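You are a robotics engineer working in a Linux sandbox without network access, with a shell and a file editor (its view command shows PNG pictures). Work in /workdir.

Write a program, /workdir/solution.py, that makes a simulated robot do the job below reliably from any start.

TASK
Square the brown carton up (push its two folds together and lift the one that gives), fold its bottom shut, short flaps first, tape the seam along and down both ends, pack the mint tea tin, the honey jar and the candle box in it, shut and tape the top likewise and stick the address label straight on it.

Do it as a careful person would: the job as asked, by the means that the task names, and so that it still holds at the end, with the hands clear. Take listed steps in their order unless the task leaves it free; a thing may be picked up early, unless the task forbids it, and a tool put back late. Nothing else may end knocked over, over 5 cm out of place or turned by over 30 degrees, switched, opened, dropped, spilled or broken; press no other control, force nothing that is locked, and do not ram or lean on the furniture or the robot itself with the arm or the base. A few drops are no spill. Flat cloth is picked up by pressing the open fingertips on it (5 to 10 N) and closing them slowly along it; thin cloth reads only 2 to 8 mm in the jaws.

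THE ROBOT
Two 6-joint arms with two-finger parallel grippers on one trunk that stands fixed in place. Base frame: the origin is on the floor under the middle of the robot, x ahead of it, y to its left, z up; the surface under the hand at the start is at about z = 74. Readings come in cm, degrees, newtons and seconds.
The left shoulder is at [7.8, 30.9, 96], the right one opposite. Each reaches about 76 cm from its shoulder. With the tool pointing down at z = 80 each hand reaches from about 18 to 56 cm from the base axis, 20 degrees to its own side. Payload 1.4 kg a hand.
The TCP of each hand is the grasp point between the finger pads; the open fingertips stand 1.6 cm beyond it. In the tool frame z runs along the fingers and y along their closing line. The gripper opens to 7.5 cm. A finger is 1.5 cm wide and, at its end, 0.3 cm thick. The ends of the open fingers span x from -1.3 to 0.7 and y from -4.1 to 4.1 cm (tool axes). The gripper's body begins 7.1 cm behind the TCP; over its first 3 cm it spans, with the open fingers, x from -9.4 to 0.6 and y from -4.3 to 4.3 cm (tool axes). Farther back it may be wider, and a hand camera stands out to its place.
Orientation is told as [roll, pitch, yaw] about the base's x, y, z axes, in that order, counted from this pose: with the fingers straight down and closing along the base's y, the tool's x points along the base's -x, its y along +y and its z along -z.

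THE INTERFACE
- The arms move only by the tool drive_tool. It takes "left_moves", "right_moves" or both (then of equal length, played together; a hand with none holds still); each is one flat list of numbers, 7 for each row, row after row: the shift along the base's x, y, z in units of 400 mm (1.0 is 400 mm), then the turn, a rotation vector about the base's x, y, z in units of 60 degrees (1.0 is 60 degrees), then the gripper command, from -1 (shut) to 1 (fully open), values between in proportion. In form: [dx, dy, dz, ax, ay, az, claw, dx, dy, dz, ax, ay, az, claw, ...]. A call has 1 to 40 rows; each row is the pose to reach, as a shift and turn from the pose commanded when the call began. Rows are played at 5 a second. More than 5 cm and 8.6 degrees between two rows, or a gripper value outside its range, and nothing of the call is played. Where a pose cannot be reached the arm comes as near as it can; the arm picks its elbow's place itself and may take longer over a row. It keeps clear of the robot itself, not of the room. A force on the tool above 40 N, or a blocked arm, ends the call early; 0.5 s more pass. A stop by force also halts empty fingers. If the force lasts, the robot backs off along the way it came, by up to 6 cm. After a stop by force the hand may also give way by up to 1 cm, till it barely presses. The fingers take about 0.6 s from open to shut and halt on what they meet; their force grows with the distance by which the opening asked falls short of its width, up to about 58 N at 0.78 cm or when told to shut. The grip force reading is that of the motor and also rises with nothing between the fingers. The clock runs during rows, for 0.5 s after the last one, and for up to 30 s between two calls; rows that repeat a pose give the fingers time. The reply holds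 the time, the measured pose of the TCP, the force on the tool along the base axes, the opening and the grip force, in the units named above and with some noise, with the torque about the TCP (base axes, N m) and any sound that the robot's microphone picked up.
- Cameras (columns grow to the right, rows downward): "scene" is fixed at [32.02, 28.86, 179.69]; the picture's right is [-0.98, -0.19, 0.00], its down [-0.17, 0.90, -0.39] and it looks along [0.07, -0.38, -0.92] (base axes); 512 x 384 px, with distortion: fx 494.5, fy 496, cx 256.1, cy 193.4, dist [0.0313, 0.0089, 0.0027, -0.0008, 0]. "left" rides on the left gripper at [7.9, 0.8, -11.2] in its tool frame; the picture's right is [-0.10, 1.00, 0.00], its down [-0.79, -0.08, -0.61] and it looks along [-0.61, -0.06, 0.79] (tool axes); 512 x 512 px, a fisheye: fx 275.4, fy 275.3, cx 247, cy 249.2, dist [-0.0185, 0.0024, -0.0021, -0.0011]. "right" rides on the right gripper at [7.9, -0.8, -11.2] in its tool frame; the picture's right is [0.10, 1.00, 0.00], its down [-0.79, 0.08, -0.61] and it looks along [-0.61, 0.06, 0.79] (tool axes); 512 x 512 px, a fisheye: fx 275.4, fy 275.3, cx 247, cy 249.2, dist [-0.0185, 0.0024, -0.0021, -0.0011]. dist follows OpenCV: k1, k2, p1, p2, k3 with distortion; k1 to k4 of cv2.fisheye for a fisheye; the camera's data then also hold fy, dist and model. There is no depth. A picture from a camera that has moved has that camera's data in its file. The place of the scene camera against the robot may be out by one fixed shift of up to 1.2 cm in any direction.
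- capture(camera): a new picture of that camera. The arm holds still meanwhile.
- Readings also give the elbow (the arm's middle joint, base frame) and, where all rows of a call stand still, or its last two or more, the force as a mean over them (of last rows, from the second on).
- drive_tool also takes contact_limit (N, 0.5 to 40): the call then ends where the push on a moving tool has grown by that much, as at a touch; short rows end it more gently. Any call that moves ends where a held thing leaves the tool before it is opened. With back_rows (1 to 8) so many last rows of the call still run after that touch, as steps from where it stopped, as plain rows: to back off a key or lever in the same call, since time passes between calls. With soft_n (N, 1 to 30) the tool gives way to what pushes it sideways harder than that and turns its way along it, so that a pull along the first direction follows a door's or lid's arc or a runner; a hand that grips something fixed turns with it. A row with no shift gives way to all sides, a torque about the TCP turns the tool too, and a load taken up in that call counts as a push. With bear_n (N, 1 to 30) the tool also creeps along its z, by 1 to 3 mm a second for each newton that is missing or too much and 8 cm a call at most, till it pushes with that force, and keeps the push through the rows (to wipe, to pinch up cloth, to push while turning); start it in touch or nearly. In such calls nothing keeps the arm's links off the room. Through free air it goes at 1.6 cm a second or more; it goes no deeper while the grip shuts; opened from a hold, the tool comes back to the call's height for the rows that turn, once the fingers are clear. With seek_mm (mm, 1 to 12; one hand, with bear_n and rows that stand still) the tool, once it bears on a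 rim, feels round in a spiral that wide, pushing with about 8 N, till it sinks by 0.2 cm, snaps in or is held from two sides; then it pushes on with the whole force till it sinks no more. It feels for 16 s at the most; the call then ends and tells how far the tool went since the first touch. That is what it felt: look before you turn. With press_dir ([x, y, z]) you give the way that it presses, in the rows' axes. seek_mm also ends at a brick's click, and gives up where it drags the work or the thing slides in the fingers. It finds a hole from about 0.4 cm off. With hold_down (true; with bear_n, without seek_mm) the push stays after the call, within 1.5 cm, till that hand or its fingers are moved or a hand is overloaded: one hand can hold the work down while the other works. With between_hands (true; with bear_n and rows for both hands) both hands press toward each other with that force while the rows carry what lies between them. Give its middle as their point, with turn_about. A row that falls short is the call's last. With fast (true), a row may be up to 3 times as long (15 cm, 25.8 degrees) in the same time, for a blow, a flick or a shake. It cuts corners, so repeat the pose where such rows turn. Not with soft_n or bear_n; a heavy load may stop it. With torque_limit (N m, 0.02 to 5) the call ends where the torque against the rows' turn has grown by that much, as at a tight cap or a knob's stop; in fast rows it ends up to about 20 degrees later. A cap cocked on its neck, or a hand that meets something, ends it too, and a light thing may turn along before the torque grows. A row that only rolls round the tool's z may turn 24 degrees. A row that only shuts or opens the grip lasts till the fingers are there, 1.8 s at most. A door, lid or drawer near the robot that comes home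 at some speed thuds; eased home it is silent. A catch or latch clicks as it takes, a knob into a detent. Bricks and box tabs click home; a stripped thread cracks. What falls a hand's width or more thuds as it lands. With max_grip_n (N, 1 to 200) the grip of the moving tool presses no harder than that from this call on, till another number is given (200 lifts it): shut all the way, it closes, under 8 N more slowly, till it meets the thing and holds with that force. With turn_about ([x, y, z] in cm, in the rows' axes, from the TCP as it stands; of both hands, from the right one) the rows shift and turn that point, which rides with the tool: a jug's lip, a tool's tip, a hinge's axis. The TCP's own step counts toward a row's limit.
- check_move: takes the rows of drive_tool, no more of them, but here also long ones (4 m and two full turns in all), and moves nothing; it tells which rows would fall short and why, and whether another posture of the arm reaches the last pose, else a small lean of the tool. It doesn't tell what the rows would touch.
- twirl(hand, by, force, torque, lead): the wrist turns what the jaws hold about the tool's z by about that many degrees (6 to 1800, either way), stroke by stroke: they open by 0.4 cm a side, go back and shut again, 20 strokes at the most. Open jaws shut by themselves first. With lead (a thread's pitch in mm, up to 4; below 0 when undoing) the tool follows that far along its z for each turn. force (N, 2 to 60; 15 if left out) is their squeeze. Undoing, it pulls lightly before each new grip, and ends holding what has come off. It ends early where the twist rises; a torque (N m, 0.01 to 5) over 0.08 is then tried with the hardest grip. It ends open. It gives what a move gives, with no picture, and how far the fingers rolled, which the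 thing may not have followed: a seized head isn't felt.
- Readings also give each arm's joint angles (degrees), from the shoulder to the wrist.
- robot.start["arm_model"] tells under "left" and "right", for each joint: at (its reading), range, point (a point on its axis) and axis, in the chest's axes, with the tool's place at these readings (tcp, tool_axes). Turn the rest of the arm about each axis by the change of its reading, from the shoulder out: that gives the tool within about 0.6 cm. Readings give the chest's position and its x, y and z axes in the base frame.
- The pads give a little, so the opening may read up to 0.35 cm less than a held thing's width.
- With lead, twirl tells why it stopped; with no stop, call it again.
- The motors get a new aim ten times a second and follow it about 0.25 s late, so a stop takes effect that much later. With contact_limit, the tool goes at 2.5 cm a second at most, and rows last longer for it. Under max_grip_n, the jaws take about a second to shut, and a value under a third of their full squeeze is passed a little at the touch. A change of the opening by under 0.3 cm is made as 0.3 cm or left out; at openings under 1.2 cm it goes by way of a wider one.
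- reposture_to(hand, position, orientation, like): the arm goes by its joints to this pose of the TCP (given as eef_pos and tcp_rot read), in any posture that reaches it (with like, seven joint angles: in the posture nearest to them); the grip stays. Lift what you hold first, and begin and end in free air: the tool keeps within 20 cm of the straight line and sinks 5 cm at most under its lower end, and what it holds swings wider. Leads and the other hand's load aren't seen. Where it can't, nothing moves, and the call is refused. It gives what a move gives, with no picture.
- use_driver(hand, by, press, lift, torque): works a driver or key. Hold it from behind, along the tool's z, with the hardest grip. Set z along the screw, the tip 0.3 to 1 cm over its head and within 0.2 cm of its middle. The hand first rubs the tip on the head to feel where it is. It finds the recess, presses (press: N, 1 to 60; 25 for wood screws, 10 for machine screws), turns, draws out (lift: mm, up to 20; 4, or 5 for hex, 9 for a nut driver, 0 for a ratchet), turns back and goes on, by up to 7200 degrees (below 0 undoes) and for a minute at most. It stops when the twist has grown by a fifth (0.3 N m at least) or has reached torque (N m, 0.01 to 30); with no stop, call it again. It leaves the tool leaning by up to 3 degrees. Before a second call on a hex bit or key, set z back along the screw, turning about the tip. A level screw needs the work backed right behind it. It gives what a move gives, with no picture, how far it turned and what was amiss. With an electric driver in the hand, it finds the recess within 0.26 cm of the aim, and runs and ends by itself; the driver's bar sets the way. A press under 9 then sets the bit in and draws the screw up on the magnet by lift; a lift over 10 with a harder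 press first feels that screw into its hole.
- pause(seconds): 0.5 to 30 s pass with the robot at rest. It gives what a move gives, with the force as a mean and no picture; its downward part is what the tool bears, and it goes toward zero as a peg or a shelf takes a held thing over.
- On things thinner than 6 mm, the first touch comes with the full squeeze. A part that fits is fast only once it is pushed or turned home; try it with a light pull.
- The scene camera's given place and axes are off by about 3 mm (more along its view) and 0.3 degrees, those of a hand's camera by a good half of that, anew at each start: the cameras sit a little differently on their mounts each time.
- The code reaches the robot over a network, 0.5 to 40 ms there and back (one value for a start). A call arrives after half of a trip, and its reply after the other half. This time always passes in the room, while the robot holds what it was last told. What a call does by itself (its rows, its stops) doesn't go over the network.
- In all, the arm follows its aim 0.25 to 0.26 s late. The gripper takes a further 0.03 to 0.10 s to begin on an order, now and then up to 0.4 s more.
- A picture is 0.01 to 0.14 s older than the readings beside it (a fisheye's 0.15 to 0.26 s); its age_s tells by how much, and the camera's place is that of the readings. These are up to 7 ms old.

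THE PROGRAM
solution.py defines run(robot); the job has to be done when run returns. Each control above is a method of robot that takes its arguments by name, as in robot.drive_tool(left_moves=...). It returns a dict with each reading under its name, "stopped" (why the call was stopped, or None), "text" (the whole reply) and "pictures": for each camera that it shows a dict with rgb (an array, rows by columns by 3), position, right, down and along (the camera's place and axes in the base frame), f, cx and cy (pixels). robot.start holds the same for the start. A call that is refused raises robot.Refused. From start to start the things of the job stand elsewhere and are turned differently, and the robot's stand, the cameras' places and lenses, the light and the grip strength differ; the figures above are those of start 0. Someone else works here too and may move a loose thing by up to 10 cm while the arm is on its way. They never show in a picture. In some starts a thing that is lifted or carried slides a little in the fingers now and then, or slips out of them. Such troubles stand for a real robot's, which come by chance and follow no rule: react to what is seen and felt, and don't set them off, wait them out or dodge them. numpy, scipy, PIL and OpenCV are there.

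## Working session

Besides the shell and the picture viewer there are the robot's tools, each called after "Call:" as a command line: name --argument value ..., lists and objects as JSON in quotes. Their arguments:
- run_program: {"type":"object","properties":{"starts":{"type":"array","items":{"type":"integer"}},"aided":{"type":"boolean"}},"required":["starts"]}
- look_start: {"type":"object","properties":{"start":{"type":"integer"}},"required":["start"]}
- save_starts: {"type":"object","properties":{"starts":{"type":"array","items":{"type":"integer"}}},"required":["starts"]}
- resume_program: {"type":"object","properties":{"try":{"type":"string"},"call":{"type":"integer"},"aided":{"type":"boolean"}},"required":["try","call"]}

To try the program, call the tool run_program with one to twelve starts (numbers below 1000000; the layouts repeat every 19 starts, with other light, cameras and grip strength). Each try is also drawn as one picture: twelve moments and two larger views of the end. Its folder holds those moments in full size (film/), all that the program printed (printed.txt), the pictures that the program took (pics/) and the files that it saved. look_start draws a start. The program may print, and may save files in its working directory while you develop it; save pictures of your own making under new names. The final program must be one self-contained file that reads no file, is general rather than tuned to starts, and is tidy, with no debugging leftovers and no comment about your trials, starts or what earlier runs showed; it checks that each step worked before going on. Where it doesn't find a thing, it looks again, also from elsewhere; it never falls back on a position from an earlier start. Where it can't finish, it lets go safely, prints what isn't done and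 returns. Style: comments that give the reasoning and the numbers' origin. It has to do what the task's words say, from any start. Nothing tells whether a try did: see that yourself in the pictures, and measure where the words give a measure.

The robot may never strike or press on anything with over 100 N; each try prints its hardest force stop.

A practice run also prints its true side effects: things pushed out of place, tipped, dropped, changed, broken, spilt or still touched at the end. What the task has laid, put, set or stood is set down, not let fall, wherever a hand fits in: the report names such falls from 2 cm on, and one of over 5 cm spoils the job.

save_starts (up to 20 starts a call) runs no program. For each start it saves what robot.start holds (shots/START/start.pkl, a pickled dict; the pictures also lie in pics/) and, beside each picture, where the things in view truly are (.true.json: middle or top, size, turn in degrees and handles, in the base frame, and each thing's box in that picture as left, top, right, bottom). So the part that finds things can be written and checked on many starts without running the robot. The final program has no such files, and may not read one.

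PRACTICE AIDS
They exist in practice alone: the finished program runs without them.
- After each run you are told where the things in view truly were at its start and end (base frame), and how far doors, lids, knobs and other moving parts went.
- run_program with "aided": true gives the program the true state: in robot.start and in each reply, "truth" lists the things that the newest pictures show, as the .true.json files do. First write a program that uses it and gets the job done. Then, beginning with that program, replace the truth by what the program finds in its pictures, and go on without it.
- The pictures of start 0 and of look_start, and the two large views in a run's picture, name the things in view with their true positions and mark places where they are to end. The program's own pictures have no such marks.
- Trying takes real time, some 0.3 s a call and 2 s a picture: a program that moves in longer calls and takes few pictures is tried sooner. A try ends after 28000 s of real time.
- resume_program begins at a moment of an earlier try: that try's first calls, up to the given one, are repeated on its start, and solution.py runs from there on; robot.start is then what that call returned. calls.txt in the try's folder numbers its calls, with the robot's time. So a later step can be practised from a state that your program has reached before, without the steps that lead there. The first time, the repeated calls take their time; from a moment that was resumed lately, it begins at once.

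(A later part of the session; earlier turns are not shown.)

```bash
cd /workdir && cat p/c_plan.py p/b_robot.py
```

```text
# ---------------------------------------------------------------- clearance and paths

# The robot's own platform, mast and head, measured in its pictures, and the table.
PLATFORM = box((0, 0, 84), (31.6, 90, 8.4))
BODY = [PLATFORM, box((-4.6, 0, 115), (7, 7, 60)), box((-3, 0, 146), (20, 26, 16))]
ARM_BASES = [box((6, y, 93.5), (10, 10, 11)) for y in (-30, 30)]
TABLE_TOP = box((60, 0, TABLE - 5), (90, 200, 10))
EYE = vec(7.9, 0.8, -11.2)             # the left hand's camera in its tool frame; the right one's is mirrored

# Tool rotations to choose from: every 10 degrees of lean, and every 15 degrees about the fingers.
ROTATIONS = np.array([rz(way) @ ry(-lean) @ rz(roll - way) @ DOWN for lean in range(0, 100, 10)
                      for way in np.arange(0, 360, 360 / max(1, round(30 * sin(lean)))) for roll in range(0, 360, 15)])


def hand_balls(side, gap):
    """Balls (x, y, z, radius) that outline the hand in the tool frame.

    A finger is a wedge: from its end it thickens by 21 degrees on the outside and widens by 55 degrees toward -x.
    """
    rows, half = [], gap / 2
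    for back in (0, 1, 2, 3.2, 4.5, 5.9):
        thick, wide = 0.3 + 0.39 * back, 1.1 + 1.45 * back
        rows += [(x, y, 1.6 - back, 0) for x in np.linspace(0.3, 0.3 - wide, 2 + int(back / 2)) for y in (-half - thick, half + thick)]
        r, cores = (0.9 * thick, [0]) if gap < 1 else (thick / 2, [-half - thick / 2, half + thick / 2])
        rows += [(x, y, 1.6 - back, r) for x in np.linspace(0.3 - r, 0.3 - wide + 1.8 * r, 3) for y in cores if back]
    rails = ((-5.3, max(3.6, half + 1.9)), (-7.5, 3.5))
    rows += [(x, y, z, 0.8) for x in np.linspace(-8.7, -0.3, 5) for z, wide in rails for y in np.linspace(-wide, wide, 5)]
    rows += [(-4.4, 0, z, 3.0) for z in (-10, -12.5, -15, -17.5)]
    rows += [(8.6, 0.8 * side, -12.1, 1.9), (5.2, 0.5 * side, -12, 1.1), (2, 0.3 * side, -11.6, 1.1)]
    return np.array(rows)


def forearm_start(joints, axes):
    """The forearm is cranked: it starts beside the elbow."""
    d = joints[3] - joints[2]
    return joints[3] - (d * cos(ELBOW_BEND) + np.cross(axes[1], d) * sin(ELBOW_BEND)) * cos(ELBOW_BEND)


def wrist_motor(joints, axes):
    """The fifth joint's motor stands out along its axis."""
    return joints[4] + 6.5 * unit(np.cross(joints[4] - joints[3], axes[1]))


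def arm_balls(side, q, hand):
    """Centres, for each row of q, and radii of the hand's balls and of 13 more along the arm, the upper arm's last."""
    p, R, joints, axes = chain(side, q)
    crank = forearm_start(joints, axes)
    links = [wrist_motor(joints, axes), joints[4], joints[3]]
    links += [joints[3] + (crank - joints[3]) * t for t in (0.17, 0.34, 0.5, 0.67, 0.84)]
    links += [joints[2] + (joints[1] - joints[2]) * t for t in (0.2, 0.4, 0.6)] + [joints[2], crank]
    centres = np.concatenate([p[:, None] + hand[:, :3] @ R.transpose(0, 2, 1), np.stack(links, 1)], 1)
    return centres, np.r_[hand[:, 3], 3.6, 3.8, 4.6, 4.8, [4.2] * 7, 6, 6]


def link_boxes(side, q, gap, shift=0):
    p, R, joints, axes = chain(side, q)
    crank, motor = forearm_start(joints, axes), wrist_motor(joints, axes)
    hand = (((-1.5, 0, 0.1), (4, gap + 2, 3)), ((-3.5, 0, -3), (8, gap + 5, 3)), ((-4.5, 0, -6.4), (10, max(9, gap + 5.7), 4)),
            ((-4.4, 0, -14), (6, 6, 10)), ((6, 0.8 * side, -12), (8, 3.5, 3.5)))
    boxes = [box(p + R @ vec(*centre), size, R) for centre, size in hand]
    boxes += [bar(joints[3], joints[4], 6.5, axes[1]), bar(joints[4], motor, 6.4, axes[1]), bar(crank, joints[3], 8, axes[1]),
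              bar(joints[1], joints[2], 7.5, axes[1]), box((joints[2] + crank) / 2, (10, 10, 15), frame(crank - joints[2], axes[1]))]
    return [(centre + shift, axes, half) for centre, axes, half in boxes]


@dataclass
class Space:
    """What an arm has to keep clear of."""
    things: list
    work: list = ()        # what the fingertips are to touch: the nearer to them, the less room is asked for
    guarded: list = ()     # the other arm as the robot believes it to stand, which its own guard goes by

    def plus(self, things=(), work=()):
        return Space([*self.things, *things], [*self.work, *work], self.guarded)

    def beside(self, arm, q=None, gap=None):
        """The same with this arm standing in it."""
        q, gap = arm.aim if q is None else q, arm.grip if gap is None else gap
        p, R = arm.pose_at(q)
        held = [box(p + R @ ball[:3], [1.8 * ball[3]] * 3, R) for ball in arm.held]
        return Space([*self.things, *link_boxes(arm.side, arm.true(q), gap, arm.shift), *held], self.work,
                     [*self.guarded, *link_boxes(arm.side, q, gap)])


def clearance(arm, q, gap, space):
    """The least distance between the arm and the things in space, for each row of q."""
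    q, bare = np.atleast_2d(q), hand_balls(arm.side, gap)
    hand = np.vstack([bare, arm.held])
    centres, radii = arm_balls(arm.side, arm.true(q), hand)
    centres += arm.shift
    room = box_distance(centres, space.things) - radii
    if len(space.work):
        far = np.r_[norm(np.c_[hand[:, 0], abs(hand[:, 1]) - gap / 2, hand[:, 2]] - TIP), [30] * 13]
        near = box_distance(centres, space.work) - radii + 0.3 * (far < 3)
        room = np.minimum(room, np.where(far < 1.5, 9, near * np.maximum(1, 10 / np.maximum(far, 1))))
    centres, radii = arm_balls(arm.side, q, bare)
    # check_move shows that the guard steps in at up to 1.5 cm from the other arm and 0.7 cm from the body.
    guard = (box_distance(centres, space.guarded) - radii).min(1) - 1.5
    platform = (box_distance(centres[:, :-5], [PLATFORM, *ARM_BASES]) - radii[:-5]).min(1) - 0.7
    return np.minimum(room.min(1), np.minimum(guard, platform))


def strain(margin, room=2.0):
    """Cost of a posture: nothing with 12 degrees to the joints' limits and 2 cm of room."""
    return np.where(margin < 1, 999, np.maximum(2 - margin / 6, 0) ** 2 + 9 * np.maximum(2 - room, 0) ** 2)


def posture_cost(arm, p, R, gap, space, wish=0, room=2.0, keep=300):
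    """The cost of each pose, on top of wish. Clearance is dear, so all but the most promising are ruled out."""
    q, margin = arm.solve(p, R)
    cost = strain(margin) + wish
    best = np.argsort(cost)[:keep]
    total = cost + 999
    total[best] = cost[best] + 9 * np.maximum(room - clearance(arm, q[best], gap, space), 0) ** 2
    if len(q) == 1: print('      m %.0f c %.1f' % (margin[0], clearance(arm, q, gap, space)[0]), end='')  # DEV
    return total


def best_pose(arm, points, rotations, gap, space, wish=0, above=3.0):
    """Of these poses of the fingertips, the one that fits best, also on the way down to it."""
    p, R = tip_at(points, rotations)
    wish = wish + strain(arm.solve(p + above * Z, R)[1])
    cost = posture_cost(arm, p + above * Z, R, gap, space, posture_cost(arm, p, R, gap, space, wish, keep=2000))
    k = cost.argmin()
    print('  hand pose', arm.name, R[k, :, 2] * 10, '%.0f' % cost[k])  # DEV
    if cost[k] > 500:
        raise Trouble(f'the {arm.name} arm cannot reach {p[k].round()}')
    return p[k], R[k]


def thread(arm, stages, gap=0, stiff=1.0, keep=400):
    """Picks one pose of each stage (positions, rotations, costs, space) so that all fit and the joints move little.

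    Returns the poses and their total cost.
    """
    layers = []
    for positions, rotations, costs, space in stages:
        positions = np.broadcast_to(positions, (len(rotations), 3))
        q, margin = arm.solve(positions, rotations)
        costs = costs + 0 * margin
        ok = np.flatnonzero(margin >= 1)
        if not len(ok):
            raise Trouble(f'the {arm.name} arm cannot reach {positions[0].round()}')
        # Clearance is dear, so it is reckoned for a random share of the candidates when there are very many.
        ok = ok[np.argsort(strain(margin[ok]) + costs[ok] + RANDOM.uniform(0, 2, len(ok)))[:4 * keep]]
        cost = strain(margin[ok], clearance(arm, q[ok], gap, space)) + costs[ok]
        best = np.argsort(cost)[:keep]
        ok, cost, back = ok[best], cost[best], None
        if layers:
            q0, cost0 = layers[-1][2:4]
            ways = cost0 + stiff * (dot(q[ok], q[ok])[:, None] + dot(q0, q0) - 2 * q[ok] @ q0.T) / 900
            back, cost = ways.argmin(1), cost + ways.min(1)
        layers.append((positions[ok], rotations[ok], q[ok], cost, back))
    k = layers[-1][3].argmin()
    total, poses = layers[-1][3][k], []
    for positions, rotations, _, _, back in layers[::-1]:
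        poses.append((positions[k], rotations[k]))
        k = None if back is None else back[k]
    return poses[::-1], total


def blend(keys, rotations):
    """A function that interpolates the rotations given at these values of its argument."""
    if len(keys) == 1:
        return lambda key: rotations[0]
    order = np.argsort(keys)
    slerp = Slerp(vec(*keys)[order], Rotation.from_matrix(np.array(rotations)[order]))
    return lambda key: slerp(np.clip(key, min(keys), max(keys))).as_matrix()


def plan_tips(rig, paths, keys, space_at, choices=None, gap=0, stiff=3.0):
    """Chooses how the hands stand while their fingertips follow {arm: function of a key}.

    choices: {arm: function of a key that gives the rotations to choose from}. Returns {arm: function from a key to a pose}.
    """
    chosen = {}
    for arm in list(paths) * len(paths):      # two hands take turns, each making way for the other
        other, stages = rig.other(arm), []
        for i, key in enumerate(keys):
            point, space = paths[arm](key), space_at(arm, key)
            if other in chosen:
                space = space.beside(other, other.solve(*chosen[other][i])[0], gap)
            elif other in paths:
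                way = unit(unit((paths[other](key) - point) * (1, 1, 0)) + 0.7 * other.side * Y)
                space = space.plus([box((paths[other](key) + point) / 2 + 19 * way, (40, 60, 60), frame(Z, way))])
            else:
                space = space.beside(other)
            rotations = choices[arm](key) if choices else ROTATIONS
            stages.append((point - rotations @ TIP, rotations, 0, space))
        chosen[arm], cost = thread(arm, stages, gap, stiff)
        print('  tips', arm.name, 'cost %.0f' % cost, [np.round(R[:, 2], 2).tolist() for _, R in (chosen[arm][0], chosen[arm][-1])])  # DEV

    def poses(arm):
        rotation = blend(keys, [R for _, R in chosen[arm]])
        return lambda key: tip_at(paths[arm](key), rotation(key))

    return {arm: poses(arm) for arm in paths}


def backed(pose, by):
    """The pose drawn back along the fingers."""
    return pose[0] - pose[1][..., 2] * by, pose[1]


def raised(pose, by):
    return pose[0] + Z * by, pose[1]


def joint_line(side, q0, q1, step, turn):
    """Postures on the straight line in joint space, no farther apart than this at the tool."""
    p, R = forward(side, q0 + np.linspace(0, 1, 9)[:, None] * (q1 - q0))
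    longest = max(norm(np.diff(p, axis=0)).max() / step, norm(rotvec(R[1:] @ R[:-1].transpose(0, 2, 1))).max() / turn)
    count = max(1, math.ceil(8 * longest))
    return q0 + np.arange(1, count + 1)[:, None] / count * (q1 - q0)


def find_path(arm, q0, q1, gap, space, upright, room):
    """Postures to pass on the way to q1, found by growing a tree of free lines from each end until they meet.

    upright: a direction in the tool frame that is to stay within 40 degrees of up.
    """
    ends = np.array([q0, q1])
    end_room, end_places = clearance(arm, ends, gap, space), forward(arm.side, ends)[0]

    def advance(a, b):
        """The postures on the line from a to b as far as it is free, and whether that is all of it."""
        q = joint_line(arm.side, a, b, 1.5, 4)
        # Where an end lies close to something, the room asked for grows with the distance from that end.
        needed = np.minimum((end_room - 0.25 + 0.15 * norm(forward(arm.side, q)[0][:, None] - end_places)).min(1), room)
        level = np.full(len(q), True) if upright is None else (arm.pose_at(q)[1] @ upright)[:, 2] > cos(40)
        for i in range(0, len(q), 12):
            free = level[i:i + 12] & (clearance(arm, q[i:i + 12], gap, space) >= needed[i:i + 12])
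            if not free.all():
                return q[:i + free.argmin()], False
        return q, True

    def grow(tree, q):
        """A tree is a list of paths from its end. Extends the path that comes nearest to q."""
        path = min(tree, key=lambda path: norm((path[-1] - q) * (2, 2, 2, 1, 1, 0.5)))
        line, there = advance(path[-1], q)
        if there or len(line) > 1:
            tree.append(path + [line[-1 if there else -2]])
        return there

    trees = [[q0]], [[q1]]
    met = grow(trees[0], q1)
    trees[1].append([q1, q1])
    for i in range(1200):
        if met:
            break
        own, other = trees[i % 2], trees[1 - i % 2]
        p, R = arm.pose_at(own[RANDOM.integers(len(own))][-1])
        spread = RANDOM.uniform(0.5, 4)
        via, margin = arm.solve(p + spread * (RANDOM.normal(0, 2, 3) + Z * RANDOM.uniform(0, 4) - R[:, 2] * RANDOM.uniform(0, 3)),
                                turned(RANDOM.normal(0, 7 * spread, 3)) @ R)
        count = len(own)
        if margin > 2 and abs(via[4] - 90) < 80:
            grow(own, via)
        met = len(own) > count and grow(other, own[-1][-1])
    if not met:
        raise Trouble(f'no free way for the {arm.name} arm')
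    rest, path = trees[0][-1][1:] + trees[1][-1][-2::-1], [q0]
    while rest:
        k = next((k for k in range(len(rest) - 1, 0, -1) if advance(path[-1], rest[k])[1]), 0)
        path, rest = path + [rest[k]], rest[k + 1:]
    return path[1:]


def travel(rig, arm, pose, space, gap=None, upright=None, hold=1):
    """Takes an arm through free air to a pose."""
    q, margin = arm.solve(*pose)
    if margin < -1:
        raise Trouble(f'the {arm.name} arm cannot reach {pose[0].round()}')
    arm.grip, arm.trim = arm.grip if gap is None else gap, np.zeros(6)
    for room in (2, 3.5, 5):
        path = find_path(arm, arm.aim, q, max(arm.grip, arm.gap), space.beside(rig.other(arm)), upright, room)
        postures = np.vstack([joint_line(arm.side, a, b, 3.5, 7) for a, b in zip([arm.aim] + path, path)] + [q] * hold)
        try:
            return rig.play({arm: [(posture, NO_FORCE) for posture in postures]})
        except Stopped as stop:
            if 'would meet' not in str(stop) or room == 5:
                raise


def back_off(rig, arm, space, far=6):
    """Frees a hand that may be touching something, by the short straight move that gains the most room."""
    p, R = arm.pose
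    space, ways = space.beside(rig.other(arm)), unit(RANDOM.normal(0, 0.6, (80, 3)) - R[:, 2] + Z / 2)
    if clearance(arm, arm.q, arm.grip, space) < 3:
        postures = [arm.solve(p + ways * far * share, np.tile(R, (80, 1, 1))) for share in (0.3, 0.6, 1)]
        gain = sum(clearance(arm, q, arm.grip, space) - 99 * (margin < 0) for q, margin in postures) - 3 * ways @ R[:, 2]
        rig.move(arm, (p, R), (p + ways[gain.argmax()] * far, R))


def park(rig, arm, space):
    """Takes an arm out to its own side, high over the table and out of the other's way."""
    travel(rig, arm, arm.pose_at(vec(-35, -10, 98, 72, 90, 0)), space, gap=0)
# ---------------------------------------------------------------- arms

# The joints are springs. These stiffnesses (N m/rad) and the friction in Arm.lead are fitted to the difference
# between commanded and measured joint angles; the gears' give (degrees per N m) and play to the cameras' places.
STIFFNESS = vec(80, 80, 80, 10, 10, 10)
GIVE = vec(0, 0.045, 0.08, 0.53, 0.9, 0)
PLAY = vec(0.14, 0.04, 0, 0.04, 0.08, 0.17)
TRIM_LIMIT = vec(4, 4, 4, 12, 12, 8)      # degrees of extra lead, about 12 N at the fingertips
NO_FORCE = np.zeros(3)


class Arm:
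    """One arm. Joint angles are always those that it reports; poses are where the tool truly is."""

    def __init__(self, name, reply):
        self.name, self.side = name, 1 if name == 'left' else -1
        self.offsets, self.shift = np.zeros(6), np.zeros(3)       # of the joints' zeros and of the whole arm
        self.eye_shift, self.eye_turn = np.zeros(3), np.eye(3)    # of the camera on its mount
        self.let_go()
        self.read(reply)
        self.rest()
        self.grip = self.gap

    def let_go(self):
        self.cargo = None                 # what it carries, as it last stood, and the tool's pose in that thing's frame
        self.held = np.zeros((0, 4))      # balls (x, y, z, radius) that fill what it carries, in the tool frame
        self.load = (0, np.zeros(3))      # that thing's weight and centre of mass

    def read(self, reply):
        angles = Rotation.from_euler('xyz', reply[self.name + '_tcp_rot'], degrees=True)
        self.reading = vec(*reply[self.name + '_eef_pos']), angles.as_matrix() @ DOWN
        # Both are rounded, so their mean is finer than either. The third of the seven joints never moves.
        self.q = (inverse(self.side, *self.reading) + np.delete(reply[self.name + '_joint angles'], 2)) / 2
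        self.gap = reply[self.name + '_finger_gap']

    def rest(self):
        """Takes the place where the arm stands as its aim, as the robot does after a stop."""
        self.command, self.aim = self.reading, self.q.copy()
        self.heading, self.trim = np.zeros(6), np.zeros(6)

    def true(self, q):
        return q + self.offsets + GIVE * weight_torques(q + self.offsets)

    def pose_at(self, q):
        p, R = forward(self.side, self.true(q))
        return p + self.shift, R

    @property
    def pose(self):
        return self.pose_at(self.q)

    @property
    def goal(self):
        return self.pose_at(self.aim)

    @property
    def tip(self):
        p, R = self.pose
        return p + R @ TIP

    @property
    def lag(self):
        """How far the fingertips stand from their aim: the surest sign of contact on these soft arms."""
        p, R = self.goal
        return self.tip - p - R @ TIP

    def margin(self, q):
        """Degrees to the nearest joint limit, which binds the true and the reported angle, or to a stretched elbow."""
        low, high = q + np.minimum(self.offsets, 0), q + np.maximum(self.offsets, 0)
        return np.minimum(np.minimum(low - Q_MIN, Q_MAX - high).min(-1) - 1.5, low[..., 2] - 34)

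    def solve(self, p, R):
        q = inverse(self.side, p - self.shift, R)
        q = q - GIVE * weight_torques(q) - self.offsets
        return q, self.margin(q)

    def lead(self, q, heading, push):
        """How far the command must lie beyond q for the arm to get there and push with this force (and torque)."""
        p, R, joints, axes = chain(self.side, q + self.offsets)

        def torques(point, force):
            return vec(*[np.cross(point - joint, force) @ axis for joint, axis in zip(joints, axes)]) / 100

        wanted = torques(p, push[:3]) + torques(p + R @ self.load[1], Z * self.load[0])
        if len(push) == 6:
            wanted += np.array(axes) @ push[3:] / 100
        # Friction grows with the weight that a joint bears.
        borne = weight_torques(q + self.offsets)
        friction = vec(0.3, 0.25, 0.3, 0.5, 0.58, 0.55) + vec(0, 0.11, 0.11, 0.4, 1.2, 0) * abs(borne)
        return np.degrees(wanted / STIFFNESS) + heading * friction + vec(0, 0, -0.2, 0, 0, 0) + self.trim


class Rig:
    """The robot's controls in terms of true poses and of forces."""

    def __init__(self, robot):
        self.robot = robot
        self.left, self.right = self.arms = Arm('left', robot.start), Arm('right', robot.start)
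        self.scene_shift, self.scene_turn = np.zeros(3), np.eye(3)
        self.heard = ''

    def other(self, arm):
        return self.right if arm is self.left else self.left

    def capture(self, name):
        return Camera(name, self.robot.capture(camera=name)['pictures'][name], self)

    def play(self, rows, **options):
        """Runs {arm: [(joint angles, force), ...]}, all lists equally long."""
        commands = {}
        for arm, own in rows.items():
            before, heading, commands[arm] = arm.aim, arm.heading, []
            for q, push in own:
                # Friction turns round as soon as a joint has gone a tenth of a degree the other way.
                heading = np.clip(heading + (q - before) / 0.1, -1, 1)
                ahead = np.clip(q + arm.lead(q, heading, push), Q_MIN + 0.3, Q_MAX - 0.3)
                commands[arm].append((forward(arm.side, ahead), q, heading))
                before = q
        # The lead may stretch a row beyond the 5 cm and 8.6 degrees that are allowed.
        sequence, last = [], {arm: arm.command for arm in rows}
        for row in zip(*commands.values()):
            row = dict(zip(rows, row))
            count = max(steps_between(last[arm], row[arm][0], 4.9, 8.4) for arm in rows)
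            parts = {arm: between(last[arm], row[arm][0], count) for arm in rows}
            sequence += [{arm: (parts[arm][i], *row[arm][1:]) for arm in rows} for i in range(count)]
            last = {arm: row[arm][0] for arm in rows}
        for i in range(0, len(sequence), 40):
            self.drive(sequence[i:i + 40], options)

    def drive(self, part, options):
        moves = {}
        for arm in part[0]:
            p0, R0 = arm.command
            poses = [row[arm][0] for row in part]
            moves[arm.name + '_moves'] = [float(v) for p, R in poses
                                          for v in (*(p - p0) / 40, *rotvec(R @ R0.T) / 60, arm.grip / 3.75 - 1)]
        try:
            reply = self.robot.drive_tool(**moves, **options)
        except self.robot.Refused as refusal:
            raise Stopped(str(refusal))
        for arm in self.arms:
            arm.read(reply)
        lines = reply['text'].split('\n')
        self.heard += ' '.join(line for line in lines if line.startswith('heard'))
        why = reply['stopped'] or ' '.join(line for line in lines if 'out of reach' in line or 'would meet' in line)
        for arm in part[0]:
            arm.command, arm.aim, arm.heading = part[-1][arm]
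            if why:
                arm.rest()
        if why:
            raise Stopped(why)

    def follow(self, paths, step=1.0, hold=0, steer=(), **options):
        """Takes each arm in {arm: [(position, rotation[, force]), ...]} through its poses, in straight lines.

        Arms in steer make up for their lag every third row, and so overcome a resistance that isn't known.
        """
        rows, last = {arm: [] for arm in paths}, {arm: arm.goal for arm in paths}
        for poses in zip(*paths.values()):
            count = max(steps_between(last[arm], pose, step, min(3 * step + 1.5, 7)) for arm, pose in zip(paths, poses))
            for arm, pose in zip(paths, poses):
                for p, R in between(last[arm], pose, count):
                    q, margin = arm.solve(p, R)
                    if margin < -1:
                        raise Trouble(f'the {arm.name} arm cannot reach {p.round()}')
                    rows[arm].append((q, pose[2] if len(pose) > 2 else NO_FORCE))
                last[arm] = pose
        rows = {arm: own + own[-1:] * hold for arm, own in rows.items()}
        total = len(next(iter(rows.values())))
        chunk = 3 if steer else total
        for i in range(0, total, chunk):
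            self.play({arm: own[i:i + chunk] for arm, own in rows.items()}, **options)
            for arm in steer:
                if norm(arm.lag) > 3:
                    raise Trouble(f'the {arm.name} hand is held up')
                arm.trim = np.clip(arm.trim + 0.8 * (arm.aim - arm.q), -TRIM_LIMIT, TRIM_LIMIT)

    def move(self, arm, *poses, **options):
        self.follow({arm: poses}, **options)

    def shift(self, arm, by, **options):
        p, R = arm.goal
        self.move(arm, (p + by, R), **options)

    def settle(self, arm):
        """Works off the few millimetres by which an arm comes to rest beside its aim."""
        for _ in range(3):
            if norm(arm.lag) < 0.15:
                break
            arm.trim = np.clip(arm.trim + 0.8 * (arm.aim - arm.q), -TRIM_LIMIT, TRIM_LIMIT)
            self.move(arm, arm.goal, hold=1)

    def jaws(self, arm, gap, **options):
        arm.grip = float(np.clip(gap, 0, 7.5))
        self.move(arm, arm.goal, hold=6 if gap == 0 else 3, **options)


# ---------------------------------------------------------------- cameras

# What the shut gripper covers of its own camera's picture, and the fisheye's image circle.
GRIPPER_OUTLINE = np.array([(245, 200), (272, 243), (316, 298), (330, 335), (388, 338), (388, 422), (338, 457), (338, 512),
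                            (156, 512), (156, 457), (104, 422), (104, 338), (162, 335), (176, 295), (218, 243)])
HAND_MASK = cv2.fillPoly(cv2.circle(np.zeros((512, 512), np.uint8), (247, 249), 292, 255, -1), [GRIPPER_OUTLINE], 0)


class Camera:
    """One picture with the lens and the place that it was taken from."""

    def __init__(self, name, data, rig):
        self.name, self.rgb = name, data['rgb']
        self.focal, self.centre = vec(data['f'], data.get('fy', data['f'])), vec(data['cx'], data['cy'])
        self.lens, self.fisheye = vec(*data.get('dist', [0] * 5)), data.get('model') == 'fisheye'
        u, _, vt = np.linalg.svd(np.column_stack([data['right'], data['down'], data['along']]))
        self.given = vec(*data['position']), u @ vt
        self.postures = {arm.name: (arm.q - PLAY * arm.heading, arm.gap) for arm in rig.arms}
        self.mask = HAND_MASK if self.fisheye else np.full(self.rgb.shape[:2], 255, np.uint8)
        for arm in rig.arms:
            if arm.name == name:
                p, R = arm.reading
                self.given = (self.given[0] - p) @ R, R.T @ self.given[1]
        self.place(rig)

    def place(self, rig):
        """Sets the camera's true pose from the rig's calibration."""
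        if self.name == 'scene':
            self.p, self.R = self.given[0] + rig.scene_shift, rig.scene_turn @ self.given[1]
        else:
            arm = getattr(rig, self.name)
            p, R = arm.pose_at(self.postures[self.name][0])
            self.p, self.R = p + R @ (self.given[0] + arm.eye_shift), R @ arm.eye_turn @ self.given[1]

    def distort(self, x, y):
        k = self.lens
        r2 = x * x + y * y
        gain = 1 + r2 * (k[0] + r2 * (k[1] + r2 * k[4]))
        return np.stack([x * gain + 2 * k[2] * x * y + k[3] * (r2 + 2 * x * x), y * gain + k[2] * (r2 + 2 * y * y) + 2 * k[3] * x * y], -1)

    def stretch(self, angle):
        k, a2 = self.lens, angle * angle
        return 1 + a2 * (k[0] + a2 * (k[1] + a2 * (k[2] + a2 * k[3])))

    def project(self, points):
        c = (points - self.p) @ self.R
        if self.fisheye:
            r = np.hypot(c[..., 0], c[..., 1]) + 1e-9
            angle = np.minimum(np.arctan2(r, c[..., 2]), 1.4)
            return c[..., :2] * (angle * self.stretch(angle) / r)[..., None] * self.focal + self.centre
        depth = np.maximum(c[..., 2], 1)
        return self.distort(np.clip(c[..., 0] / depth, -2, 2), np.clip(c[..., 1] / depth, -2, 2)) * self.focal + self.centre

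    def rays(self, pixels):
        """Unit vectors toward these pixels, in the camera's axes."""
        seen = (pixels - self.centre) / self.focal
        if self.fisheye:
            r = angle = norm(seen) + 1e-9
            for _ in range(6):
                angle = r / self.stretch(angle)
            return np.c_[seen * (np.sin(angle) / r)[:, None], np.cos(angle)]
        ideal = seen
        for _ in range(6):
            ideal = ideal + seen - self.distort(*ideal.T)
        return unit(np.c_[ideal, np.ones(len(ideal))])
```

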